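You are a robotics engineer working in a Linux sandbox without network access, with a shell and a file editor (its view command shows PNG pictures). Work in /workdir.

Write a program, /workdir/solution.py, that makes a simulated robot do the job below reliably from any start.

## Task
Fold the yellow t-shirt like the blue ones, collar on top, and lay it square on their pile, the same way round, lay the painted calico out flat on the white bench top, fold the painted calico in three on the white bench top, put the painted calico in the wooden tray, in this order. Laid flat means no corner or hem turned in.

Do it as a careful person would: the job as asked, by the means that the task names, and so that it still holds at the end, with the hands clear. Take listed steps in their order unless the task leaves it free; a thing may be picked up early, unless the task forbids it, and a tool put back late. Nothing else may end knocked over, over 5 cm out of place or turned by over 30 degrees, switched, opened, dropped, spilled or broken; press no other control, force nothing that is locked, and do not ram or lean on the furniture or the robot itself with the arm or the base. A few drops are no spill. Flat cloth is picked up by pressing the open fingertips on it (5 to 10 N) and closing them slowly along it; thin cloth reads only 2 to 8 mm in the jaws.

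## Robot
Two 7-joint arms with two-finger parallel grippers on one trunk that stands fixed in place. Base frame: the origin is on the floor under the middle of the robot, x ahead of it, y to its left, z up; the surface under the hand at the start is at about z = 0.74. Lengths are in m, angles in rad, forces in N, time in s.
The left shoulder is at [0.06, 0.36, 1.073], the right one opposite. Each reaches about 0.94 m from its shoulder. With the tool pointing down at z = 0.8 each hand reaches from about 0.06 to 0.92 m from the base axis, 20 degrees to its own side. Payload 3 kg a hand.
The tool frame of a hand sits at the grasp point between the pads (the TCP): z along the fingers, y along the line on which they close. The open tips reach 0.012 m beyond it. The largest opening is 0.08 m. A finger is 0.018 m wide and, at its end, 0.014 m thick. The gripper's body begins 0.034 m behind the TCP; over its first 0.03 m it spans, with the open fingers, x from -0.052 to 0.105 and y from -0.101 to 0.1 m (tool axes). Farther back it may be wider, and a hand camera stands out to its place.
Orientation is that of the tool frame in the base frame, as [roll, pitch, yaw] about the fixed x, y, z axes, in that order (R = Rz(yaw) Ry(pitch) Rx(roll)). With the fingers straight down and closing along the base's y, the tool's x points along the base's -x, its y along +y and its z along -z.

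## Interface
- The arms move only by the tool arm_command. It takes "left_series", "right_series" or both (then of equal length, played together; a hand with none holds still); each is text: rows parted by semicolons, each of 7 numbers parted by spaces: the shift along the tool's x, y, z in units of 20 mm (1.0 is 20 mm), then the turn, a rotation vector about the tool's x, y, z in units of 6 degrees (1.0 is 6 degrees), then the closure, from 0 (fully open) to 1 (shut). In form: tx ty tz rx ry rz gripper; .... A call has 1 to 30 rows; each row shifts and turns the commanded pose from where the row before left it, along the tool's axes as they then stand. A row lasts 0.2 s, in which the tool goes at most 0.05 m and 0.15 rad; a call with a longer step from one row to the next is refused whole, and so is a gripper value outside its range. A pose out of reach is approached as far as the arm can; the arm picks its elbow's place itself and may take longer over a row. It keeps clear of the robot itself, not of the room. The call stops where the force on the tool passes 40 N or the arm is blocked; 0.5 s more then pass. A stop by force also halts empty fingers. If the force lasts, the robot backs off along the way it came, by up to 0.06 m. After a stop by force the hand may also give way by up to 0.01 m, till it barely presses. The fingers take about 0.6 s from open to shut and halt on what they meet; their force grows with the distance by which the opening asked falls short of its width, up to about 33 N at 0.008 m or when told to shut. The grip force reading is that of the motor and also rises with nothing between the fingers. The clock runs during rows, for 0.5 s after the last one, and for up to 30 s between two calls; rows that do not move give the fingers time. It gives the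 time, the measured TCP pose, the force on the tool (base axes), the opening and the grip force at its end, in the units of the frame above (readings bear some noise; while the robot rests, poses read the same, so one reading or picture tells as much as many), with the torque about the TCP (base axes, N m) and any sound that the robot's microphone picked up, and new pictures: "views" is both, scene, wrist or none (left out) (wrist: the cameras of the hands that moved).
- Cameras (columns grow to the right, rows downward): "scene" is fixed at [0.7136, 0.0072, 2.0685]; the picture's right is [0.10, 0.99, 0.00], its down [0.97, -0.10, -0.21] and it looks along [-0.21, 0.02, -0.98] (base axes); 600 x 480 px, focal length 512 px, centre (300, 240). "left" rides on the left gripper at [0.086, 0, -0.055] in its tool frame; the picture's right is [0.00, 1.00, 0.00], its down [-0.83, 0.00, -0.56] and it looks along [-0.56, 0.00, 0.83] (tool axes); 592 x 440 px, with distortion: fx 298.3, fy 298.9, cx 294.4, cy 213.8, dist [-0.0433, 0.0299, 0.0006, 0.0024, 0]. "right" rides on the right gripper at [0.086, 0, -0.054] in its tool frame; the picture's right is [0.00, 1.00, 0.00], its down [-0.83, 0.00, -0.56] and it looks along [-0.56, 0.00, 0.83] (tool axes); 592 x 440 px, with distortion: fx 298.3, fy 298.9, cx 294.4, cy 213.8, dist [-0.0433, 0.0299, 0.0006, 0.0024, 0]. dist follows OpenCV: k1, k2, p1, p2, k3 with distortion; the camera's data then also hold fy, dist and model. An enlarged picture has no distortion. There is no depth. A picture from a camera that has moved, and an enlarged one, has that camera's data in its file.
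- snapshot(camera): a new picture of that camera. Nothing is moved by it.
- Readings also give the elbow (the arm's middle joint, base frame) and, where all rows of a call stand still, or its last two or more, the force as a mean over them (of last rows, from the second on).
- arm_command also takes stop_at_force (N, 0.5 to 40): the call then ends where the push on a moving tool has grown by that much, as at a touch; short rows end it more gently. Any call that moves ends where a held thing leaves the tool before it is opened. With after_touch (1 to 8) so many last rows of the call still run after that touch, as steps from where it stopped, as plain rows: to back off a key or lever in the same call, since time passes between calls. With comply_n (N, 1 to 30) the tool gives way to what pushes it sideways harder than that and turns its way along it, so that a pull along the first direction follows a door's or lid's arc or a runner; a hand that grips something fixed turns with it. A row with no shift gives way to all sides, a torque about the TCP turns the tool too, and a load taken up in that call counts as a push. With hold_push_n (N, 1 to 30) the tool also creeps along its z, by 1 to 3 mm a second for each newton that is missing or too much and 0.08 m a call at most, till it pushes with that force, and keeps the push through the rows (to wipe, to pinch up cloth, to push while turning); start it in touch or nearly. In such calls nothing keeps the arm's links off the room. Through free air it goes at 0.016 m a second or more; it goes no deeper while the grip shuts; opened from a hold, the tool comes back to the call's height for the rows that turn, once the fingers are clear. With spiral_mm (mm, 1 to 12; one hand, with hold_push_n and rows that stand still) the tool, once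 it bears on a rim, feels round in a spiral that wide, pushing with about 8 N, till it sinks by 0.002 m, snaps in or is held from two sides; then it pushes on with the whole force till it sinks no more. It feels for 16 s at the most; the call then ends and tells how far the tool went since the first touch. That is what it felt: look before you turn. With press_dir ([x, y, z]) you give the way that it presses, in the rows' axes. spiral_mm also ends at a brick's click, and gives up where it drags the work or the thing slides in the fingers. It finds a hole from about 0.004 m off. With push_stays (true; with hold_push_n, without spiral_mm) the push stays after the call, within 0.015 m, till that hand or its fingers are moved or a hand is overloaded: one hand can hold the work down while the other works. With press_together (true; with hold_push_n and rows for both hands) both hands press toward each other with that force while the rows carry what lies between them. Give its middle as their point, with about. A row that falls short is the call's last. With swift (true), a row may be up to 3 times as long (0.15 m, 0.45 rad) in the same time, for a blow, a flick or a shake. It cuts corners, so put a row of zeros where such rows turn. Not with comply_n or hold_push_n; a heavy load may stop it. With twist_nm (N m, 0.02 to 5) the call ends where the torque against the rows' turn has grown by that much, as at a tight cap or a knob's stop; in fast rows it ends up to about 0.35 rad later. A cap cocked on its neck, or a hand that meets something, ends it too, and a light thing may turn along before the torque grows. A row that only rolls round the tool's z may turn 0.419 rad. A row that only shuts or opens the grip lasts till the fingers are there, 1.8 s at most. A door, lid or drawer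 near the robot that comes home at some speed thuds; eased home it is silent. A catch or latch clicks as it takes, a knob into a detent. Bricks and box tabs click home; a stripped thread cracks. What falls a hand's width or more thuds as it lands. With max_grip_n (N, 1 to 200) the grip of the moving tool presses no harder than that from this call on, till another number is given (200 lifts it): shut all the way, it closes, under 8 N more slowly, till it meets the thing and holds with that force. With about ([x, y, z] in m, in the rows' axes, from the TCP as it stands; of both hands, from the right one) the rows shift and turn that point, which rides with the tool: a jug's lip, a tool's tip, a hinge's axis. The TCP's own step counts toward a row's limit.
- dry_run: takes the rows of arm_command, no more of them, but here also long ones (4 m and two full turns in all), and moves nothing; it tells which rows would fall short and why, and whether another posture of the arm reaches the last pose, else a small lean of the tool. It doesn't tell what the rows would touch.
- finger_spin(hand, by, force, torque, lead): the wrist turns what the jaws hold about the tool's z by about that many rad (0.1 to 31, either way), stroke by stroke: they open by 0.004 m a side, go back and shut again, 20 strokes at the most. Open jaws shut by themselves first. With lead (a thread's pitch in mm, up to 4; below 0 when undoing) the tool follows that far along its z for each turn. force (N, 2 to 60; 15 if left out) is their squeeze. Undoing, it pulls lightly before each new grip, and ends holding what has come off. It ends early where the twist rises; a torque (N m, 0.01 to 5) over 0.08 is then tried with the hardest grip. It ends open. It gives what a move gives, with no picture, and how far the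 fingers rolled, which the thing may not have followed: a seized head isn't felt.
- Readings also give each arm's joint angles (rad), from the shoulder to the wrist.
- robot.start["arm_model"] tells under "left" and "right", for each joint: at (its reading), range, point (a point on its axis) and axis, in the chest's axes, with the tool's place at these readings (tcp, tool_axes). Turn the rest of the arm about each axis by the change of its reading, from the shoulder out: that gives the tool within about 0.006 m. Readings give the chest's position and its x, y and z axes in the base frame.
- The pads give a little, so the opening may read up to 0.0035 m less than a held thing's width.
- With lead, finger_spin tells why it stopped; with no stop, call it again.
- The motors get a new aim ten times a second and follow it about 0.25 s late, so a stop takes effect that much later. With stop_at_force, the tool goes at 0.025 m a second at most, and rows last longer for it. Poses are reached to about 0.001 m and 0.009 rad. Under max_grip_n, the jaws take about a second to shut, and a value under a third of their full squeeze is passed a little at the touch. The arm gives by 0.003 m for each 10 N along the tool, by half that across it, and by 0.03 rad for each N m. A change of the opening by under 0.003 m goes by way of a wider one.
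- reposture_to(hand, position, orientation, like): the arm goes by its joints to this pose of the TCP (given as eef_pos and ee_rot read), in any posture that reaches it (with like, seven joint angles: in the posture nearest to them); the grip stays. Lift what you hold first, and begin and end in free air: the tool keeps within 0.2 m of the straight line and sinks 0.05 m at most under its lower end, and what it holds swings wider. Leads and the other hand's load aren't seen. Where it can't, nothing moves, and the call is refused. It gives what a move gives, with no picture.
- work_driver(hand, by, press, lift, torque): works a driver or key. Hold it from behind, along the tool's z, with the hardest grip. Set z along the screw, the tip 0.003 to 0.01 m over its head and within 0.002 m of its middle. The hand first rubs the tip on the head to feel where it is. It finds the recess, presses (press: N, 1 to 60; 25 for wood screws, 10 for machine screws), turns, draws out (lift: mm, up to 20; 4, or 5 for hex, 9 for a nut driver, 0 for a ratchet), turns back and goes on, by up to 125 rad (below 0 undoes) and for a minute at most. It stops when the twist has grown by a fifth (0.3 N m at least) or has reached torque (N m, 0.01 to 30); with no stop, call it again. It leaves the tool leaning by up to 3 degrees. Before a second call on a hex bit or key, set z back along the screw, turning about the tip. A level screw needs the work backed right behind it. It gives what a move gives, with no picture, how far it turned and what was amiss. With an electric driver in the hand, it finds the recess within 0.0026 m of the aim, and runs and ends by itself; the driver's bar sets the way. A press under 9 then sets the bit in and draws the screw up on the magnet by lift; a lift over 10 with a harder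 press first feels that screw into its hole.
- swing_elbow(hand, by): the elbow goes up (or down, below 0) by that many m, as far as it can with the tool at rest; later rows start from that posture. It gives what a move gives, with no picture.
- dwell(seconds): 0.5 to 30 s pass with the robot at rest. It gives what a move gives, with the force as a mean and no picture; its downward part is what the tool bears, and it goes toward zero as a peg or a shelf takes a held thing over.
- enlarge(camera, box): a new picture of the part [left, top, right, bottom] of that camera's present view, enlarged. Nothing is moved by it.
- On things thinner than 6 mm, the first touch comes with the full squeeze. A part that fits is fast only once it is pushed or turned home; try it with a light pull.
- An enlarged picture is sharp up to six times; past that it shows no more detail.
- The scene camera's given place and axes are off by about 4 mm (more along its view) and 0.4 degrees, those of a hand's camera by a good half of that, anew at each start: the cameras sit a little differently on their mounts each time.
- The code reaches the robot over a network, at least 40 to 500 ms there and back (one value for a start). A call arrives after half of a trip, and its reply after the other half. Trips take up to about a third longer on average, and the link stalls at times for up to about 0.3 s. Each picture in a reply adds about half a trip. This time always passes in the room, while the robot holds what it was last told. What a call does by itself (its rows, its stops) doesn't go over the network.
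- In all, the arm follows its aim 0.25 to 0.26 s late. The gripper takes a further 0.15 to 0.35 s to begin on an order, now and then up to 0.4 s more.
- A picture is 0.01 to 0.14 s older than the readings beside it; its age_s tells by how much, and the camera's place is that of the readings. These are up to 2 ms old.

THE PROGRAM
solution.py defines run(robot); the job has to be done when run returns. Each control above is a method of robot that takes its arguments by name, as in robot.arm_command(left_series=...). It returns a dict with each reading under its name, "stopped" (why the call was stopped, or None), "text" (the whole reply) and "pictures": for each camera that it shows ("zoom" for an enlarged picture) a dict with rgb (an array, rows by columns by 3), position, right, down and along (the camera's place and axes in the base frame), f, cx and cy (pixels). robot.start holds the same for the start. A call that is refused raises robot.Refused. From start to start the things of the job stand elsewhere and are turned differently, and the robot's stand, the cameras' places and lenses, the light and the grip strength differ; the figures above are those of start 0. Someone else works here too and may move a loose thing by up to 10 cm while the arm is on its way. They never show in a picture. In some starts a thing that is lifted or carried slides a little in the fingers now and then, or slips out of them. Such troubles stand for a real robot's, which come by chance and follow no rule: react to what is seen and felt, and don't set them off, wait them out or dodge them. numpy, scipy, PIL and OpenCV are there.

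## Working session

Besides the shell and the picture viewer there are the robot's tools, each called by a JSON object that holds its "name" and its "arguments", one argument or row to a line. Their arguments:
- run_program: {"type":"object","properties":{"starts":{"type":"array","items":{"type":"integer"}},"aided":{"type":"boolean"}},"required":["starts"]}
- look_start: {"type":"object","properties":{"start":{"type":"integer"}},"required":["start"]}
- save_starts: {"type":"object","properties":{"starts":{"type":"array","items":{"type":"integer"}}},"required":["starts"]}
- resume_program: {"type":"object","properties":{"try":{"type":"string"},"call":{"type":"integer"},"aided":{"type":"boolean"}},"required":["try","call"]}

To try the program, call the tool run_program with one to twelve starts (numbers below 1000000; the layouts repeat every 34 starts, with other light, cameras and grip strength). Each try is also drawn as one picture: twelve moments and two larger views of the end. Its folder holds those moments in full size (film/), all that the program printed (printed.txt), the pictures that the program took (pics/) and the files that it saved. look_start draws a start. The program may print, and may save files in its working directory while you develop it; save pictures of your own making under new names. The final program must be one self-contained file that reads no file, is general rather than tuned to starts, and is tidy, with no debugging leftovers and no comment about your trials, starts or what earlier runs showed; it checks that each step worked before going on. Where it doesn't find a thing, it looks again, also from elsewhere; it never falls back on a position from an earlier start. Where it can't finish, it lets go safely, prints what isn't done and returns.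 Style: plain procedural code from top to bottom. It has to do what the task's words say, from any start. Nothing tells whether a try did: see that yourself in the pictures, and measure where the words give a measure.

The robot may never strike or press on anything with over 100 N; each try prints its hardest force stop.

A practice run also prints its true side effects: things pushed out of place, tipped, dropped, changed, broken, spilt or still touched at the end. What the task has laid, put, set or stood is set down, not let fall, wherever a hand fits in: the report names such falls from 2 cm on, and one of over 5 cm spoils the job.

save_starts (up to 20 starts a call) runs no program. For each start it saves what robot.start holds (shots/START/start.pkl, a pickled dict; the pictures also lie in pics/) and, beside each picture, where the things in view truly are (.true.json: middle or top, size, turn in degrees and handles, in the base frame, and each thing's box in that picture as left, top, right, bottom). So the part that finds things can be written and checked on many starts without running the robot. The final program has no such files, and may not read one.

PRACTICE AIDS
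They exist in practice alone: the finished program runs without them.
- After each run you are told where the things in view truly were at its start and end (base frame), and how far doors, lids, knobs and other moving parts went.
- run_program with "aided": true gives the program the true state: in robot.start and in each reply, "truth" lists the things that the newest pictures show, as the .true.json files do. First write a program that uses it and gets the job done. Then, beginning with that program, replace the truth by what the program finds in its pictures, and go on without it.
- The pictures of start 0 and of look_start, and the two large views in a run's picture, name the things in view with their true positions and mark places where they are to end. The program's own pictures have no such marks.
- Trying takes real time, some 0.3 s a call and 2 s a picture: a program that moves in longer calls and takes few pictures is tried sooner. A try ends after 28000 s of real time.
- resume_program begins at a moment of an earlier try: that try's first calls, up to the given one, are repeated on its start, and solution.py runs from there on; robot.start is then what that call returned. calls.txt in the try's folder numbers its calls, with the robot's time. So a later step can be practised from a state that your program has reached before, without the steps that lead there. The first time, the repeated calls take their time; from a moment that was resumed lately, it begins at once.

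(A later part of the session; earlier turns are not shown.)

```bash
        past_pile = max(free_span()[0] + 0.03 + cloth['length'] / 2 - mid[1], 0)
        slide(at, mid, [(past_pile * Y, turn), (shift, turn)], thick)


def stretch(cloth, edge):
    """Strokes the calico taut between the two corners of its near (1) or far (-1) edge."""
    at = {h: corner(cloth, SIDE[h], edge) - 0.03 * SIDE[h] * cloth['u'] - 0.045 * edge * cloth['v'] for h in HANDS}
    line = at['left'] - at['right']
    stroke = line * max((CALICO[0] - 0.048) / np.linalg.norm(line) - 1, 0.02) / 2
    yaw = {h: yaw_along(cloth['v'], -90 * SIDE[h]) for h in HANDS}
    places = {h: [(at[h] + SIDE[h] * stroke * t, yaw[h]) for t in np.linspace(0, 1, 9)] for h in HANDS}
    press_along({h: (at[h], yaw[h]) for h in HANDS}, places, 0.003, 0.03)


def hang_out(cloth, goal):
    """Lifts the calico by its near corners, so that it hangs open, and drapes it on the bench again."""
    at = {h: (corner(cloth, SIDE[h], 1) - 0.025 * SIDE[h] * cloth['u'], cloth['v'], -90 * SIDE[h]) for h in HANDS}
    if pinch(at, is_coloured, False, **CALICO_EDGE):
        half = min(CALICO[0] / 2 - 0.025, 0.56 * np.linalg.norm(at['left'][0] - at['right'][0]))
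        lift = peel(HANDS, cloth['v'], CALICO[1] - 0.04)
        down = {h: np.array([spot(goal + (0.15 - 0.245 * t) * X + SIDE[h] * half * Y, TOUCH + 0.004 + 0.23 * (1 - t ** 1.2),
                                  -90 * SIDE[h]) for t in np.linspace(0, 1, 18)]) for h in HANDS}
        across = plan({h: lift[h][-1] for h in HANDS}, {h: [shifted(down[h][0], (0, 0), 0.03)] for h in HANDS}, 0.025, 4)
        carry([lift, across, down])
        let_go({h: -X for h in HANDS}, sweep=0.035)


def lay_calico_flat():
    remedies = ['stretch', 'hang out', 'stretch', 'hang out']
    for _ in range(12):
        cloth, goal = look_at_calico(), work_place()
        if np.linalg.norm(cloth['mid'] - goal) > 0.03 or abs(angle(cloth['u']) - 90) > 8:
            slide_calico(cloth, goal)
        elif is_flat(cloth):
            return cloth
        elif not remedies:
            break
        elif remedies.pop(0) == 'stretch':
            stretch(cloth, 1)
            stretch(look_at_calico(), -1)
        else:
            hang_out(cloth, goal)
    raise RuntimeError("it doesn't come to lie flat")


def fold_calico_end(cloth, end, flap, wary):
    """Folds the left (1) or right (-1) end over by `flap`, or first slides the calico to where both hands get at it."""
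    mid, u, n = cloth['mid'], cloth['u'], end * cloth['u']
    corners = {h: corner(cloth, end, -SIDE[h]) for h in HANDS}
    inset = min(0.017, ((corners['right'] - corners['left']) @ cloth['v'] - IN_LINE) / 2)
    at = {h: (corners[h] + SIDE[h] * inset * cloth['v'], n, 0) for h in HANDS}
    right, left = free_span()
    y = [p[1] for p in corners.values()]
    if end == 1:
        shift = -max(0, max(y) + 0.035 - left, 1.1 * (reach('right', at['right'][0] - 0.015 * n) - REACH))
    else:
        shift = max(0, right + 0.09 - min(y))
    if abs(shift) > 0.004:
        slide({h: (mid + SIDE[h] * 0.09 * u, -90 * SIDE[h]) for h in HANDS}, mid, [((shift - 0.01 * end) * Y, 0)], 0.002)
    elif pinch(at, is_coloured, wary, **CALICO_EDGE):
        crease = mid @ n + cloth['length'] / 2 - flap
        flaps = {h: at[h][0] @ n - crease - CALICO_EDGE['bite'] - 0.003 for h in at}
        fold_over(at, n, flaps, 0.006 if end == 1 else 0.004, sweep=0.035)


def fold_calico_in_three(cloth):
    third = cloth['length'] / 3
    for attempt in range(9):
        if cloth['length'] > 2.4 * third:
            cloth = cloth if is_flat(cloth) else lay_calico_flat()
            fold_calico_end(cloth, -1, third - 0.001, attempt == 0)
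        elif cloth['length'] > 1.4 * third:
            fold_calico_end(cloth, 1, cloth['length'] / 2 - 0.001, attempt == 1)
        elif is_rectangle(cloth, third, CALICO[1], 0.045):
            return cloth
        else:
            break
        cloth = look_at_calico()
    raise RuntimeError("its folds didn't come out right")


def over_tray(along, z, lean):
    """The left hand's state over the tray. It leans outward to keep off the wall, and inward near its own shoulder."""
    tray = S['tray']
    p = tray['mid'] + along * tray['u']
    lean -= np.interp(reach('left', p), [0.19, 0.30], [25, 0])
    return spot(p, z, yaw_along(tray['u'], -90), 1, lean * tray['u'])


def drape_in_tray(cloth, least_gap):
    """Lifts the pinched calico, if all its layers are in the fingers, and lays it in the tray. Tells whether it did."""
    follow('tray', tray_points)
    hang = cloth['width'] - ALL_LAYERS['bite']
    far = cloth['width'] / 2 + 0.005
    lift = peel(['left'], cloth['v'], hang)
    across = plan({'left': lift['left'][-1]}, {'left': [over_tray(far, TOUCH + hang + 0.07, 35)]}, 0.025, 7)
    down = {'left': np.array([over_tray(far - (hang + 0.008) * t, TOUCH + 0.011 + (hang + 0.012) * (1 - t), 35 * max(0, 1 - 2 * t))
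                              for t in np.linspace(0, 1, 20)])}
    if gap('left') > least_gap and carry([lift, across, down]):
        let_go({'left': -S['tray']['u']}, sweep=0.035)
        return True
    let_go({'left': cloth['v']}, sweep=0.035)
    return False


def put_calico_in_tray(cloth):
    size = cloth['length'], cloth['width']
    for attempt in range(6):
        end = cloth['mid'] + cloth['width'] / 2 * cloth['v']
        if end[0] < hem_line() or reach('left', end) < 0.3:
            slide({'left': (cloth['mid'], 0)}, cloth['mid'], [(0.05 * X, 0)])
        elif pinch({'left': (end, cloth['v'], -90)}, is_coloured, attempt == 0, thick=0.003, **ALL_LAYERS):
            if drape_in_tray(cloth, 0.0034 if attempt < 3 else 0.0027):
                break
        cloth = look_at_calico()
        if not is_rectangle(cloth, *size, 0.045):
            raise RuntimeError('it has come out of its folds')
    else:
        raise RuntimeError('it could not be lifted')

    for attempt in range(3):
        points = look(tray_points, 'the tray', 0.06)
        tray = S['tray'] = box_of(points, S['tray']['u'])
        stowed = box_of(look(stowed_calico_points, 'the calico', 0.015), tray['u'])
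        if inside(stowed['points'], tray, -0.01).mean() > 0.995:
            return
        if attempt < 2:
            turn = angle(tray['u']) - angle(stowed['u'])
            slide({'left': (stowed['mid'], 0)}, stowed['mid'], [(tray['mid'] - stowed['mid'], turn)], 0.009)
    if inside(stowed['points'], tray, 0).mean() < 0.97:
        raise RuntimeError("it hangs over the tray's rim")


# ---------------------------------------------------------------------------------------------- the job

def let_go_safely():
    """Sets down whatever is in the fingers, opens them and takes the hands away."""
    full = [h for h in HANDS if holds(h)]
    if full:
        move({h: [np.r_[state(h)[:2], TOUCH + 0.01, state(h)[3:]]] for h in full}, step=0.02, stop_at_force=4)
        let_go({h: X for h in full}, sweep=0)
    park()


def run(robot):
    S.update(robot=robot, now=robot.start, warp=np.eye(2, 3), grip={h: closure(robot.start[h + '_finger_gap']) for h in HANDS},
             white={camera: np.array([0.09, 0.16]) for camera in HANDS + ('scene',)})
    steps = ['fold the yellow shirt and lay it on the pile', 'lay the calico flat', 'fold the calico in three',
             'put the calico in the tray']
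    try:
        calibrate_cameras()
        find_pile_and_tray()
        fold_and_stack_shirt()
        steps.pop(0)
        cloth = lay_calico_flat()
        steps.pop(0)
        cloth = fold_calico_in_three(cloth)
        steps.pop(0)
        put_calico_in_tray(cloth)
        print('Done.')
    except (RuntimeError, robot.Refused) as trouble:
        print(f'Not done: {steps[0]} ({trouble})', *steps[1:], sep='; ')
        let_go_safely()
E
cat > dev/hook.py <<'E'


# ---- development logging
import builtins, time as _time
_t0 = _time.time()
def _log(*a):
    with open('log.txt', 'a') as f: builtins.print(*a, file=f)
def _hands():
    r = S['now']
    return f"t{r['clock']:.0f} " + ' '.join(f"{h[0]}({r[h+'_eef_pos'][0]:.3f},{r[h+'_eef_pos'][1]:.3f},{r[h+'_eef_pos'][2]:.4f} g{r[h+'_finger_gap']*1000:.1f}/{r[h+'_grip_force']:.0f})" for h in HANDS if r[h+'_eef_pos'][2] < 1.2)
def _wrap(name, after):
    f = globals()[name]
    def g(*a, **k):
        r = f(*a, **k); after(r, *a, **k); return r
    globals()[name] = g
def _sent(r, *a, **k):
    for l in S['now']['text'].split('\n'):
        if '(row' in l and 'short' in l or 'would meet' in l: _log('!REACH', l[:5], l[l.find('(row'):][:110])
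    if not r: _log('!SEND', str(S['now']['stopped'])[:90], _hands())
def _looked(r, f, *a, **k):
    try:
        b = box_of(r, Y if f is calico_points else long_axis(r, X) if f is tray_points else X)
        _log('look', f.__name__[:-7], f"({b['mid'][0]:.3f},{b['mid'][1]:.3f}) a{angle(b['u']):.1f} L{b['length']:.3f}/{np.ptp(r @ b['u']):.3f} W{b['width']:.3f}/{np.ptp(r @ b['v']):.3f} A{area(r):.4f}")
    except Exception as e: _log('look', e)
_wrap('send', _sent); _wrap('look', _looked)
_wrap('pinch', lambda r, *a, **k: _log('pinch' if r else '!PINCH', _hands()))
_wrap('carry', lambda r, *a, **k: _log('carry' if r else '!CARRY', _hands()))
_wrap('edge_shift', lambda r, pic, *a, **k: _log('edge', pic['camera'][0], None if r is None else round(r * 1000)))
_wrap('press_along', lambda r, *a, **k: _log('press', _hands()))
_wrap('hand_survey', lambda r: _log('!HAND SURVEY'))
_wrap('follow', lambda r, key, f: _log('follow', np.round(S[key]['mid'], 3)))
_wrap('calibrate_cameras', lambda r: _log('warp', np.round(S['warp'].ravel(), 4), {k: np.round(v, 2).tolist() for k, v in S['white'].items()}))
_wrap('run', lambda r, robot: _log('end', _hands(), round(_time.time() - _t0)))
E
cat > dev/mk2.sh <<'E'
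#!/bin/bash
cd /workdir; cat dev/final.py "$@" > solution.py; python3 -m py_compile solution.py; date
E
bash dev/mk2.sh dev/hook.py; wc -l dev/final.py; awk 'length>125' dev/final.py | wc -l; python3 -c "
import json;print(json.load(open('runs/015_start4/pics/001_left.json')).keys(), json.load(open('runs/015_start4/pics/004_zoom.json')))"
```

```text
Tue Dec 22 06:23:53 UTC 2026
929 dev/final.py
6
dict_keys(['position', 'right', 'down', 'along', 'f', 'cx', 'cy', 'fy', 'dist', 'model', 'age_s']) {'position': [0.5292, -0.2326, 2.0289], 'right': [0.9987, 0.0503, 0.0], 'down': [0.0492, -0.9759, -0.2128], 'along': [-0.0107, 0.2126, -0.9771], 'f': 760.2, 'cx': 298.1, 'cy': 275.4, 'age_s': 0.102}
```

```bash
cd /workdir; ls; ls dev; sed -n 1,330p dev/final.py
```

```text
__pycache__
dev
pics
runs
shots
solution.py
start0
tt.py
_ids.py
core.py
e1.py
e10.py
e11.py
e12.py
e2.py
e3.py
e4.py
e5.py
e6.py
e7.py
e8.py
e9.py
final.py
hook.py
lg.sh
lg2.sh
lib0.py
lib1.py
mk.sh
mk2.sh
mock.py
mont.py
rc.py
rect.py
see.py
t1.py
tips.py
v1.py
v2.py
vis.py
"""Folds the yellow t-shirt onto the blue pile, then spreads the calico, folds it in three and lays it in the tray.

Every step is look, act, look again. A hand's state is [x, y, z, yaw, lean x, lean y, closure] in m and degrees.
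A thing is a dict with its outline's points, its middle, its axes u and v, and its length and width along them.
"""
import cv2
import numpy as np
from scipy.ndimage import distance_transform_edt, map_coordinates
from scipy.optimize import least_squares
from scipy.spatial.transform import Rotation

TABLE = 0.74
TOUCH = TABLE + 0.0145                  # the TCP's height with the fingertips on cloth
PILE_TOP = TABLE + 0.042
BENCH = (0.17, 1.0, -0.72, 0.84)        # the area that is searched: x from, to, y from, to
CALICO = (0.417, 0.267)                 # its size when flat

HANDS = ('left', 'right')
SIDE = {'left': 1, 'right': -1}
SHOULDER = {h: np.array([0.06, 0.36 * SIDE[h]]) for h in HANDS}
READY = {h: np.array([0.45, 0.30 * SIDE[h], 0.95]) for h in HANDS}
PARK = {h: np.array([0.35, 0.56 * SIDE[h], 1.25]) for h in HANDS}
REACH = 0.79                            # from a shoulder, with the fingers straight down
NEAREST = 0.312                         # the least x at which both hands work side by side
IN_LINE = 0.233                         # the least distance between two hands, one behind the other
X, Y = np.eye(2)

# Pinches across an edge: the inner finger stands `bite` inside it, the outer one `margin` outside.
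SHIRT_EDGE = {'bite': 0.028, 'margin': 0.010, 'rows': 2}
CALICO_EDGE = {'bite': 0.040, 'margin': 0.010, 'rows': 8}
ALL_LAYERS = {'bite': 0.060, 'margin': 0.015, 'rows': 4, 'tilt': 2}

S = {}                                  # the robot, its last reply, the cameras' corrections, the pile and the tray


# ---------------------------------------------------------------------------------------------- plane geometry

def unit(degrees):
    return np.array([np.cos(np.radians(degrees)), np.sin(np.radians(degrees))])


def angle(e):
    return np.degrees(np.arctan2(e[1], e[0]))


def perp(e):
    return np.array([-e[1], e[0]])


def turned(p, degrees):
    return p[0] * unit(degrees) + p[1] * perp(unit(degrees))


def farthest(points, direction):
    return points[np.argmax(points @ direction)]


def reach(hand, p):
    return np.linalg.norm(np.asarray(p)[:2] - SHOULDER[hand])


def box_of(points, u):
    """Fits a rectangle to the sides of an area given by its points, starting from the axis u."""
    for _ in range(3):
        axis = u
        uv = np.c_[points @ axis, points @ perp(axis)]
        sides, slopes, weights = [], [], []
        for k in (0, 1):
            across, along = uv[:, k], uv[:, 1 - k]
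            first, last = np.percentile(along, [0.5, 99.5])
            cuts = {t: across[np.abs(along - t) < 0.002] for t in first + np.linspace(0.15, 0.85, 21) * (last - first)}
            t = np.array([t for t in cuts if len(cuts[t])])
            i, j = np.triu_indices(len(t), 3)
            for pick in (np.min, np.max):
                side = np.array([pick(cuts[x]) for x in t])
                wobble = np.std(side - np.polyval(np.polyfit(t, side, 1), t))
                sides.append(np.median(side))
                slopes.append(np.median((side[j] - side[i]) / (t[j] - t[i])) * (1 if k else -1))
                weights.append((np.ptp(t) / (0.001 + wobble)) ** 2)
        u = unit(angle(axis) + np.degrees(np.average(slopes, weights=weights)))
    u0, u1, v0, v1 = sides
    return {'points': points, 'mid': (u0 + u1) / 2 * axis + (v0 + v1) / 2 * perp(axis), 'u': axis, 'v': perp(axis),
            'length': u1 - u0, 'width': v1 - v0}


def long_axis(points, near):
    _, (a, b), turn = cv2.minAreaRect(points.astype('f4'))
    axis = unit(turn + (90 if b > a else 0))
    return axis if axis @ near >= 0 else -axis


def inside(xy, thing, margin):
    d = xy - thing['mid']
    return (np.abs(d @ thing['u']) < thing['length'] / 2 + margin) & (np.abs(d @ thing['v']) < thing['width'] / 2 + margin)


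def corner(thing, along_u, along_v):
    return farthest(thing['points'], along_u * thing['u'] + along_v * thing['v'])


def area(points):
    return len(points) * 1e-6


def is_rectangle(thing, length, width, slack):
    """Whether the thing has about that size, with nothing sticking out of it."""
    return (abs(thing['length'] - length) < slack and abs(thing['width'] - width) < slack
            and inside(thing['points'], thing, slack).all())


# ---------------------------------------------------------------------------------------------- moving the arms

def tool(yaw, lean):
    """The tool's axes: fingers down and closing along y, turned by yaw, their tips then swung toward lean."""
    swing = Rotation.from_rotvec(np.radians([lean[1], -lean[0], 0.0]))
    return (swing * Rotation.from_euler('z', yaw, degrees=True)).as_matrix() @ np.diag([-1.0, 1.0, -1.0])


def yaw_along(direction, near):
    """The yaw next to `near` at which the fingers close along that direction."""
    yaw = angle(direction) - 90
    return yaw + 180 * np.round((near - yaw) / 180)


def closure(opening):
    return float(np.clip(1 - opening / 0.08, 0, 1))


def spot(p, z, yaw=0.0, grip=1.0, lean=(0, 0)):
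    return np.r_[p[0], p[1], z, yaw, lean, grip]


def shifted(s, shift, rise=0.0):
    return s + np.r_[shift, rise, 0, 0, 0, 0]


def state(hand):
    axes = Rotation.from_euler('xyz', S['now'][hand + '_ee_rot']).as_matrix()
    z = axes[:, 2]
    lean = np.degrees(np.arccos(np.clip(-z[2], -1, 1))) * z[:2] / max(np.linalg.norm(z[:2]), 1e-9)
    yaw = -angle((tool(0, lean).T @ axes)[:2, 0])
    q = S['now'][hand + '_joint angles']
    wound = SIDE[hand] * np.degrees(q[6] - q[0] - q[2])
    return np.r_[S['now'][hand + '_eef_pos'], yaw + 360 * np.round((wound - yaw) / 360), lean, S['grip'][hand]]


def gap(hand):
    return S['now'][hand + '_finger_gap']


def holds(hand):
    return S['grip'][hand] > 0.99 and gap(hand) > 0.0008


def series(states):
    axes = [tool(s[3], s[4:6]) for s in states]
    rows = [np.r_[a.T @ (t - s)[:3] / 0.02, np.degrees(Rotation.from_matrix(a.T @ b).as_rotvec()) / 6, t[6]]
            for s, t, a, b in zip(states, states[1:], axes, axes[1:])]
    return '; '.join(' '.join(f'{x:.4f}' for x in row) for row in rows)


def send(paths, **options):
    """Plays one state a row, splitting rows that are too long. Tells whether the hands got to the end."""
    full = {h: np.vstack([state(h), paths[h]]) for h in paths}
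    steps = [np.diff(a, axis=0) for a in full.values()]
    need = np.max([np.maximum(np.linalg.norm(d[:, :3], axis=1) / 0.047, np.linalg.norm(d[:, 3:6], axis=1) / 8)
                   for d in steps], axis=0)
    parts = np.maximum(np.ceil(need), 1)
    t = np.concatenate([[0]] + [i + np.arange(1, n + 1) / n for i, n in enumerate(parts)])
    full = {h: np.column_stack([np.interp(t, np.arange(len(a)), column) for column in a.T]) for h, a in full.items()}
    for i in range(0, len(t) - 1, 30):
        piece = {h: a[i:i + 31] for h, a in full.items()}
        S['now'] = S['robot'].arm_command(**{h + '_series': series(a) for h, a in piece.items()}, **options)
        S['grip'].update({h: a[-1, 6] for h, a in piece.items()})
        short = max(np.linalg.norm((state(h) - a[-1])[:3]) for h, a in piece.items())
        if S['now']['stopped'] or short > 0.015:
            return False
    return True


def plan(at, ways, step=0.045, settle=0):
    """Rows from the states `at` through the waypoints; each way bends round the arm's own shoulder."""
    paths = {h: [] for h in ways}
    for goals in zip(*ways.values()):
        goals = dict(zip(ways, goals))
        n = int(np.ceil(max(max(np.linalg.norm((goals[h] - at[h])[:3]) / step,
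                                np.linalg.norm((goals[h] - at[h])[3:6]) / 7.5, 0.1) for h in ways)))
        for h in ways:
            rows = np.linspace(at[h], goals[h], n + 1)[1:]
            least = np.minimum(0.34, np.linspace(reach(h, at[h]), reach(h, goals[h]), n + 1)[1:, None])
            out = rows[:, :2] - SHOULDER[h]
            rows[:, :2] = SHOULDER[h] + out * np.maximum(1, least / np.linalg.norm(out, axis=1, keepdims=True))
            paths[h] += list(rows)
        at = goals
    return {h: np.array(rows + [rows[-1]] * settle) for h, rows in paths.items()}


def move(ways, step=0.045, settle=0, **options):
    return send(plan({h: state(h) for h in ways}, ways, step, settle), **options)


def above(states):
    """The states raised clear of the bench, in easy reach, with two close hands drawn apart."""
    out = {h: np.r_[s[:2], max(s[2], 0.88), s[3:]] for h, s in states.items()}
    if len(out) == 2:
        d = (out['left'] - out['right'])[:2]
        for h in out:
            out[h][:2] += SIDE[h] * max(0, 0.33 / np.linalg.norm(d) - 1) / 2 * d
    for h, s in out.items():
        s[:2] = SHOULDER[h] + (s[:2] - SHOULDER[h]) * np.clip(reach(h, s), 0.32, 0.78) / reach(h, s)
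    return out


def approach(goals):
    over = above(goals)
    first = {h: np.r_[READY[h], s[3] * 0.7, 0, 0, s[6]] if state(h)[2] > 1.12 else over[h] for h, s in goals.items()}
    return move({h: [first[h], over[h], goals[h]] for h in goals}, settle=2)


def park():
    """Takes the hands out of the scene camera's view: together, else one by one, else by the joints."""
    for hands in (HANDS, ['right'], ['left'], ['right']):
        busy = {h: state(h) for h in hands if np.linalg.norm(state(h)[:3] - PARK[h]) > 0.03}
        if busy:
            over = above(busy)
            move({h: [np.r_[s[:2], max(s[2], 0.82), s[3:]], over[h], np.r_[READY[h], s[3] * 0.7, 0, 0, s[6]],
                      np.r_[PARK[h], 0, 0, 0, s[6]]] for h, s in busy.items()})
    for h in HANDS:
        if np.linalg.norm(state(h)[:3] - PARK[h]) > 0.03:
            S['now'] = S['robot'].reposture_to(hand=h, position=PARK[h].tolist(), orientation=[np.pi, 0, np.pi])


# ---------------------------------------------------------------------------------------------- seeing

def project(pic, points):
    d = np.asarray(points, float) - np.asarray(pic['position'])
    depth = d @ np.asarray(pic['along'])
    x, y = (d @ np.asarray(pic[k]) / np.maximum(depth, 1e-3) for k in ('right', 'down'))
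    if pic['camera'] in HANDS:
        k1, k2, p1, p2, k3 = pic['dist']
        x, y = np.clip(x, -2, 2), np.clip(y, -2, 2)
        r2 = x * x + y * y
        s = 1 + r2 * (k1 + r2 * (k2 + r2 * k3))
        x, y = x * s + 2 * p1 * x * y + p2 * (r2 + 2 * x * x), y * s + p1 * (r2 + 2 * y * y) + 2 * p2 * x * y
    return pic['cx'] + pic['f'] * x, pic['cy'] + pic.get('fy', pic['f']) * y, depth


def snapshot(camera):
    return dict(S['robot'].snapshot(camera=camera)['pictures'][camera], camera=camera)


def enlarged(scene, box):
    u, v, _ = project(scene, [[x, y, TABLE] for x in box[:2] for y in box[2:]])
    height, width = scene['rgb'].shape[:2]
    part = [int(max(0, u.min())), int(max(0, v.min())), int(min(width, u.max())), int(min(height, v.max()))]
    return dict(S['robot'].enlarge(camera='scene', box=part)['pictures']['zoom'], camera='scene')


def hand_survey():
    """The bench as the hand cameras see it from its two ends and from nearer the middle."""
    pics = []
    for y in (0.72, 0.42, 0.16):
        move({h: [spot((0.55, y * SIDE[h]), 1.15, -90 * SIDE[h], 0)] for h in HANDS}, settle=2)
        pics += [snapshot(h) for h in HANDS]
    return pics


def sample(pic, xy, z):
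    """The colours at the places xy at height z: red, warm and light are log ratios against the white bench."""
    on_hand = pic['camera'] in HANDS
    seen_at = xy if on_hand else xy @ S['warp'][:, :2].T + S['warp'][:, 2]
    u, v, depth = project(pic, np.dstack([seen_at, np.full(xy.shape[:2], z)]))
    height, width = pic['rgb'].shape[:2]
    above_fingers = 0.62 * height if on_hand else height - 1
    ok = (depth > 0.02) & (u > 1) & (u < width - 1) & (v > 1) & (v < above_fingers)
    rgb = cv2.remap(np.ascontiguousarray(pic['rgb']), (u - 0.5).astype('f4'), (v - 0.5).astype('f4'),
                    cv2.INTER_LINEAR, borderMode=cv2.BORDER_REPLICATE)
    r, g, b = np.log(cv2.GaussianBlur(rgb.astype('f4'), (0, 0), 1.0) + 6).transpose(2, 0, 1)
    red, warm = r - g - S['white'][pic['camera']][0], g - b - S['white'][pic['camera']][1]
    plain = ok & (np.abs(warm) < 0.06) & (np.abs(red) < 0.1)
    level = np.percentile(g[plain], 75) if plain.sum() > 20 else np.median(g)
    return {'xy': xy, 'ok': ok, 'red': red, 'warm': warm, 'light': g - level, 'depth': np.where(ok, depth, 9)}


def top_view(pics, box, z=TABLE + 0.002):
    """The box seen from straight above, a pixel to the mm, each place taken from the nearest camera that shows it."""
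    xy = np.dstack(np.meshgrid(np.arange(box[0], box[1], 0.001), np.arange(box[2], box[3], 0.001), indexing='ij'))
    view = sample(pics[0], xy, z)
    for pic in pics[1:]:
        other = sample(pic, xy, z)
        nearer = other['depth'] < view['depth']
        for key in view:
            view[key][nearer] = other[key][nearer]
    return view


def is_yellow(view):
    return view['ok'] & (view['warm'] > 0.44) & (view['red'] > -0.01) & (view['red'] < 0.42 * view['warm'] - 0.023)


def is_blue(view):
    return view['ok'] & (view['red'] < -0.22) & (view['warm'] < -0.08)


def is_wood(view):
    return view['ok'] & (view['warm'] > 0.22) & (view['red'] > np.maximum(0.13, 0.42 * view['warm'])) & (view['light'] > -1.6)


def is_coloured(view):
    return view['ok'] & ((np.abs(view['warm']) > 0.075) | (np.abs(view['red']) > 0.2)) & (view['light'] > -0.95)


def is_cream(view):
    return (view['warm'] > 0.09) & (view['warm'] < 0.26) & (view['light'] > -0.45) & (np.abs(view['red']) < 0.12)


def morph(mask, operation, size):
    return cv2.morphologyEx(mask.astype('u1'), operation, np.ones((size, size))) > 0


def blob(mask, opening, weight=None):
    """The largest part of a mask, or that with the most weight, its holes filled."""
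    outlines = cv2.findContours(morph(mask, cv2.MORPH_OPEN, opening).astype('u1'), cv2.RETR_EXTERNAL, cv2.CHAIN_APPROX_NONE)[0]
    parts = [cv2.drawContours(np.zeros(mask.shape, 'u1'), [o], -1, 1, -1) > 0 for o in outlines if cv2.contourArea(o) > 1000]
    return max(parts, key=lambda part: (part if weight is None else weight[part]).sum(), default=np.zeros(mask.shape, bool))


def block_points(pics, box, test, top, opening):
    """The footprint of an upright block: what its outlines at its foot and at its top share."""
    shared = True
```

```bash
cd /workdir; sed -n 330,660p dev/final.py
```

```text
    shared = True
    for z in (TABLE + 0.004, top):
        view = top_view(pics, box, z)
        part = blob(test(view), opening).astype('u1')
        if part.any():
            cv2.fillConvexPoly(part, cv2.convexHull(cv2.findNonZero(part)), 1)
        shared = shared & (part > 0)
    return view['xy'][shared]


def pile_points(pics, box):
    return block_points(pics, box, is_blue, PILE_TOP - 0.004, 7)


def tray_points(pics, box):
    return block_points(pics, box, is_wood, TABLE + 0.025, 9)


def shirt_points(pics, box, z=TABLE + 0.002):
    view = top_view(pics, box, z)
    return view['xy'][blob(is_yellow(view), 7)]


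def laid_shirt_points(pics, box):
    return shirt_points(pics, box, PILE_TOP + 0.008)


def calico_points(pics, box):
    view = top_view(pics, box)
    shirt = blob(is_yellow(view), 7)
    mask = is_coloured(view) & ~inside(view['xy'], S['pile'], 0.02) & ~inside(view['xy'], S['tray'], 0.008)
    if shirt.sum() > 15000:
        mask &= ~morph(shirt, cv2.MORPH_DILATE, 13)
    mask = morph(morph(mask, cv2.MORPH_OPEN, 3), cv2.MORPH_CLOSE, 5)
    return view['xy'][blob(blob(mask, 1, is_cream(view)), 9)]


def stowed_calico_points(pics, box):
    view = top_view(pics, box, TABLE + 0.012)
    mask = is_coloured(view) & ~is_wood(view) & inside(view['xy'], S['tray'], 0.06)
    return view['xy'][blob(mask, 15, inside(view['xy'], S['tray'], 0))]


def look(points_of, name, least=0.02):
    """The points that a thing covers: from the scene camera, at a second go, else from the hand cameras."""
    park()
    for _ in range(2):
        scene = snapshot('scene')
        points = points_of([scene], BENCH)
        if area(points) > least:
            (x0, y0), (x1, y1) = points.min(0) - 0.07, points.max(0) + 0.07
            closer = points_of([enlarged(scene, (x0, x1, y0, y1))], (x0, x1, y0, y1))
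            return closer if area(closer) > 0.8 * area(points) else points
    points = points_of(hand_survey(), BENCH)
    park()
    if area(points) < least:
        raise RuntimeError(f'{name} is nowhere to be seen')
    return points


def find_pile_and_tray():
    S['pile'] = box_of(look(pile_points, 'the blue pile', 0.03), X)
    points = look(tray_points, 'the tray', 0.06)
    S['tray'] = box_of(points, long_axis(points, X))


def follow(key, points_of):
    """Takes over the new place of the pile or the tray if a picture shows the whole of it somewhere else."""
    old, points = S[key], points_of([snapshot('scene')], BENCH)
    if area(points) > 0.8 * area(old['points']):
        new = box_of(points, old['u'])
        same_size = max(abs(new[k] - old[k]) for k in ('length', 'width')) < 0.01
        if same_size and np.linalg.norm(new['mid'] - old['mid']) > 0.012:
            S[key] = new


def edge_shift(pic, p, normal, z, test):
    """How far beyond p the cloth's edge lies in a hand camera's picture; None if it doesn't show there."""
    out, side = np.arange(-0.042, 0.036, 0.001), np.arange(-0.009, 0.0095, 0.001)
    view = sample(pic, p + out[:, None, None] * normal + side[None, :, None] * perp(normal), z)
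    cloth = test(view).mean(1)
    drop = [cloth[i - 12:i].mean() - cloth[i:i + 6].mean() for i in range(12, len(out) - 5)]
    best = int(np.argmax(drop))
    return out[best + 12] - 0.0005 if drop[best] > 0.6 and view['ok'].mean() > 0.9 else None


def calibrate_cameras():
    """Takes each camera's white from the bench, and fits the scene camera's view of the shirt to the hand cameras'."""
    box = (0.19, 0.88, -0.28, 0.56)
    move({h: [spot((0.45, 0.22 * SIDE[h]), 1.08, 0, 0)] for h in HANDS}, settle=2)
    hand_pics = [snapshot(h) for h in HANDS]
    park()
    scene = enlarged(snapshot('scene'), box)
    for pic in hand_pics + [scene]:
        view = top_view([pic], (0.33, 0.85, -0.25, 0.45))
        plain = view['ok'] & (np.abs(view['warm']) < 0.12) & (np.abs(view['red']) < 0.15)
        if plain.sum() > 2000:
            plain &= view['light'] > np.percentile(view['light'][plain], 90) - 0.3
            S['white'][pic['camera']] += [np.median(view[k][plain]) for k in ('red', 'warm')]

    rim = []
    for view in (top_view([pic], box) for pic in hand_pics):
        shirt = blob(is_yellow(view), 7)
        seen = cv2.erode(view['ok'].astype('u1'), np.ones((9, 9)), borderValue=0) > 0
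        rim += list(view['xy'][shirt & ~morph(shirt, cv2.MORPH_ERODE, 3) & seen][::3])
    view = top_view([scene], box)
    shirt = blob(is_yellow(view), 7)
    if len(rim) < 50 or not shirt.any():
        return
    rim, mid = np.array(rim), view['xy'][shirt].mean(0)
    distance = np.where(shirt, 1 - distance_transform_edt(shirt), distance_transform_edt(~shirt))

    def warp(p):
        linear = np.array([[1 + p[2], -p[3]], [p[3], 1 + p[2]]])
        return np.c_[linear, mid - linear @ mid + p[:2]]

    def misfit(p):
        pixels = (rim @ warp(p)[:, :2].T + warp(p)[:, 2] - [box[0], box[2]]) * 1000
        d = map_coordinates(distance, pixels.T, order=1, mode='nearest') - p[4]
        return np.r_[np.sign(d) * np.sqrt(np.log1p((d / 3) ** 2) * 60 / len(d)), p[2] / 0.003, p[3] / 0.005, p[4]]

    fit = least_squares(misfit, np.zeros(5), x_scale=[0.001, 0.001, 0.003, 0.003, 1]).x
    if np.linalg.norm(fit[:2]) < 0.03:
        S['warp'] = warp(fit)


# ---------------------------------------------------------------------------------------------- handling cloth

def touch_down(goals, thick):
    """Lowers the hands to just above the cloth. Returns the still rows in which they then press, or None."""
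    move({h: [s] for h, s in goals.items()}, step=0.02, stop_at_force=8)
    if any(np.linalg.norm((state(h) - s)[:3]) > 0.01 for h, s in goals.items()):
        return None
    return {h: [state(h)] * (7 + int(thick / 0.003)) for h in goals}


def press_along(at, places, thick, opening):
    """Presses the fingertips on the cloth (at: hand -> place, yaw) and takes them through places (hand -> the like)."""
    goals = {h: spot(p, TOUCH + thick + 0.002, yaw, closure(opening)) for h, (p, yaw) in at.items()}
    if approach({h: shifted(s, (0, 0), 0.04) for h, s in goals.items()}):
        rows = touch_down(goals, thick)
        if rows:
            send({h: np.array(rows[h] + [np.r_[p, rows[h][0][2], yaw, rows[h][0][4:]] for p, yaw in places[h]])
                  for h in at}, hold_push_n=4)


def slide(at, pivot, legs, thick=0.004, opening=0.06):
    """Slides the cloth over the bench; each leg gives the pivot's shift and the turn, counted from the start."""
    marks = np.array([[0, 0, 0]] + [np.r_[shift, turn] for shift, turn in legs], float)
    radius = max(np.linalg.norm(p - pivot) for p, _ in at.values())
    steps = []
    for a, b in zip(marks, marks[1:]):
        way, turn = np.linalg.norm((b - a)[:2]), abs(b - a)[2]
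        steps += list(np.linspace(a, b, 1 + int(np.ceil(max((way + radius * np.radians(turn)) / 0.018, turn / 7.5, 2))))[1:])
    places = {h: [(pivot + s[:2] + turned(p - pivot, s[2]), yaw + s[2]) for s in steps] for h, (p, yaw) in at.items()}
    press_along(at, places, thick, opening)


def let_go(ahead, opening=0.03, sweep=0.025):
    """Opens the fingers and brushes the part that they held down flat, toward `ahead`, before they rise."""
    stroke = ((0, 0.0005), (0, 0.001), (0, 0.0015), (0, 0.002), (0.33, 0.003), (0.66, 0.004), (1, 0.008),
              (1.2, 0.025), (1.2, 0.06))
    send({h: np.array([shifted(np.r_[state(h)[:6], closure(opening)], d * sweep * part, rise) for part, rise in stroke])
          for h, d in ahead.items()})


def pinch(at, test, wary, bite, margin, rows, tilt=0, thick=0.0):
    """Pinches the cloth across its edge (at: hand -> point on the edge, outward normal, yaw to keep near).

    The hand cameras correct the points. If they show the edge gone, a wary pinch is given up for a new look.
    """
    opening = bite + margin
    goals = {h: spot(p + n * (margin - opening / 2), TOUCH + thick + 0.003, yaw_along(n, yaw), closure(opening), -tilt * n)
             for h, (p, n, yaw) in at.items()}
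    if not approach({h: shifted(s, (0, 0), 0.047) for h, s in goals.items()}):
        return False
    shifts = {h: edge_shift(snapshot(h), p, n, TABLE + 0.002 + thick / 3, test) for h, (p, n, _) in at.items()}
    seen = [abs(d) for d in shifts.values() if d is not None]
    if wary and (not seen or max(seen) > 0.018):
        return False
    still = touch_down({h: shifted(s, (shifts[h] or 0) * at[h][1]) for h, s in goals.items()}, thick)
    if not still:
        return False
    shut = {h: np.r_[still[h][0][:6], 1] for h in at}
    if not send({h: np.vstack([still[h], np.linspace(still[h][0], shut[h], rows + 1)[1:]]) for h in at}, hold_push_n=7):
        send({h: np.array([state(h)] * 2) for h in at})
    if all(holds(h) for h in at):
        return True
    let_go({h: n for h, (_, n, _) in at.items()}, sweep=0.015)
    return False


def carry(legs):
    """Plays legs of rows with cloth in the fingers and tells whether it got there.

    Where a hand loses it or is stopped, a last leg that is well along is finished; else the cloth is taken back.
    """
    trail = {h: [shifted(state(h), (0, 0), 0.003)] for h in legs[0]}
    for leg in legs:
        if send(leg) and all(holds(h) for h in leg):
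            trail = {h: trail[h] + list(leg[h]) for h in leg}
            continue
        off = sum(np.linalg.norm((leg[h] - state(h))[:, :3], axis=1) for h in leg)
        row = int(np.argmin(off))
        if leg is legs[-1] and row > 0.55 * len(off):
            send({h: leg[h][row:] for h in leg})
            return True
        send({h: np.array(trail[h] + list(leg[h][:row]))[::-1] for h in leg})
        return False
    return True


def fold_over(at, normal, flaps, land, sweep=0.025, rows=14):
    """Turns pinched edges over a crease that lies `flaps` (hand -> distance) behind the fingers, and lets go."""
    arcs, ahead = {}, {}
    for h, (_, n, _) in at.items():
        s = state(h)
        ahead[h] = n - 2 * (n @ normal) * normal
        turn = yaw_along(ahead[h], s[3]) - s[3]
        arcs[h] = np.array([spot(s[:2] - normal * flaps[h] * (1 - np.cos(t)),
                                 s[2] + 0.002 + (TOUCH + land - s[2]) * t / np.pi + 0.58 * flaps[h] * np.sin(t),
                                 s[3] + turn * (1 - np.cos(t)) / 2) for t in np.linspace(0, np.pi, rows + 1)[1:]])
    if carry([arcs]):
        let_go(ahead, sweep=sweep)
    else:
        let_go({h: n for h, (_, n, _) in at.items()}, sweep=sweep)


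def peel(hands, normal, length):
    """Rows that lift a pinched end till cloth of that length hangs free."""
    return {h: np.array([spot(state(h)[:2] - normal * 0.7 * length * t, state(h)[2] + (length + 0.06) * t, state(h)[3])
                         for t in np.linspace(0, 1, 13)[1:]]) for h in hands}


# ---------------------------------------------------------------------------------------------- the shirt

def look_at_shirt():
    """The shirt, with the axes and the size of its body's lower part and the middle of its hem."""
    points, u = look(shirt_points, 'the yellow shirt'), X
    for _ in range(4):
        body = box_of(points[points @ u < (points @ u).min() + 0.22], u)
        u = body['u']
    return dict(body, points=points, hem=body['mid'] - body['length'] / 2 * u)


def hem_line():
    """The x at which the hem is both on the bench, like the pile, and near enough for the far end to be reached."""
    return max(NEAREST, S['pile']['mid'][0] - 0.135)


def sticking_out(shirt, side, crease):
    """Pinches for the hem corner and the sleeve on that side, if they lie beyond the crease."""
    u, out = shirt['u'], side * shirt['v']
    upper = shirt['points'][(shirt['points'] - shirt['hem']) @ u > 0.22]
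    cuff = 0.85 * out - 0.53 * u
    at = {'right': (corner(shirt, -1, side) + 0.022 * u, out, 0),
          'left': (farthest(upper, out) - 0.022 * side * perp(-cuff), cuff, 0)}
    return {h: at[h] for h in at if at[h][0] @ out - crease > 0.04}


def fold_left_side(shirt, half, keep):
    """Folds the left side in to `keep` from the middle. The shirt is first slid to where the right hand gets at it."""
    for attempt in range(6):
        u, v = shirt['u'], shirt['v']
        hem = shirt['hem'] + (half - shirt['width'] / 2) * v
        crease = hem @ v + keep
        at = sticking_out(shirt, 1, crease)
        if not at:
            return shirt
        push = (hem_line() - hem[0]) * X * (hem[0] < NEAREST - 0.02)
        beyond = reach('right', hem + 0.022 * u + half * v + push) - REACH
        if attempt < 3 and (push.any() or beyond > 0.005):
            turn = np.degrees((beyond + 0.005) / 0.35) if beyond > 0 else 0
            slide({'right': (hem + 0.1 * u, 0), 'left': (hem + 0.37 * u, 0)}, hem + 0.37 * u, [(push, turn)])
        elif pinch(at, is_yellow, attempt < 2, **SHIRT_EDGE):
            fold_over(at, v, {h: at[h][0] @ v - crease - SHIRT_EDGE['bite'] for h in at}, 0.0065)
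        shirt = look_at_shirt()
    raise RuntimeError('its left side stays open')


def fold_right_side(shirt, sleeve, keep):
    """Draws the shirt away from the pile till its right sleeve lies free, then folds that side in."""
    for attempt in range(7):
        u, v = shirt['u'], shirt['v']
        hem = shirt['hem'] + (shirt['width'] / 2 - keep) * v
        crease = keep - hem @ v
        at = sticking_out(shirt, -1, crease)
        if not at:
            return
        covered = len(at) == 2 and (hem - farthest(shirt['points'], -v)) @ v < sleeve - 0.015
        if attempt == 0 or attempt < 3 and covered:
            shift = (hem_line() - hem[0]) * X + (0.035 if attempt else 0.06) * Y
            slide({'right': (hem + 0.09 * u - 0.02 * v, 0), 'left': (hem + 0.37 * u - 0.06 * v, 0)}, hem, [(shift, -angle(u))])
        elif pinch(at, is_yellow, attempt < 2, **SHIRT_EDGE):
            fold_over(at, -v, {h: -at[h][0] @ v - crease - SHIRT_EDGE['bite'] for h in at}, 0.0065)
        shirt = look_at_shirt()
    raise RuntimeError('its right side stays open')


def end_pinches(cloth, end):
    """Pinches for both hands, back to back, at the near (-1) or far (1) end of the folded shirt."""
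    n = end * cloth['u']
    return {h: (cloth['mid'] + n * cloth['length'] / 2 + SIDE[h] * 0.068 * cloth['v'], n, -90 * SIDE[h]) for h in HANDS}


def fold_hem_to_collar(lane):
    """Brings the strip into the lane and folds it in half. Returns the packet and the strip's length."""
    length = 0
    for attempt in range(7):
        strip = box_of(look(shirt_points, 'the yellow shirt'), X)
        mid, u = strip['mid'], strip['u']
        length = max(length, np.ptp(strip['points'] @ u))
        if strip['length'] < 0.65 * length:
            return strip, length
        shift = np.array([hem_line() + strip['length'] / 2, lane]) - mid
        if attempt < 3 and (np.abs(shift).max() > 0.015 or abs(angle(u)) > 5):
            slide({h: (mid + SIDE[h] * 0.14 * u, 0) for h in HANDS}, mid, [(shift, -angle(u))], thick=0.006)
            continue
        at = end_pinches(strip, -1)
        if pinch(at, is_yellow, attempt < 2, thick=0.004, **SHIRT_EDGE):
            # The hem goes a little past the collar, as the pinch that lifts the packet draws it back.
            flap = length / 2 + 0.013 - SHIRT_EDGE['bite']
            fold_over(at, -u, {h: flap for h in at}, 0.016, rows=18)
    raise RuntimeError('its hem could not be folded up')


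def look_at_packet(length):
    packet = box_of(look(shirt_points, 'the yellow shirt'), X)
    if not is_rectangle(packet, length / 2, S['pile']['width'], 0.045):
        raise RuntimeError('it has come out of its folds')
    return packet
```

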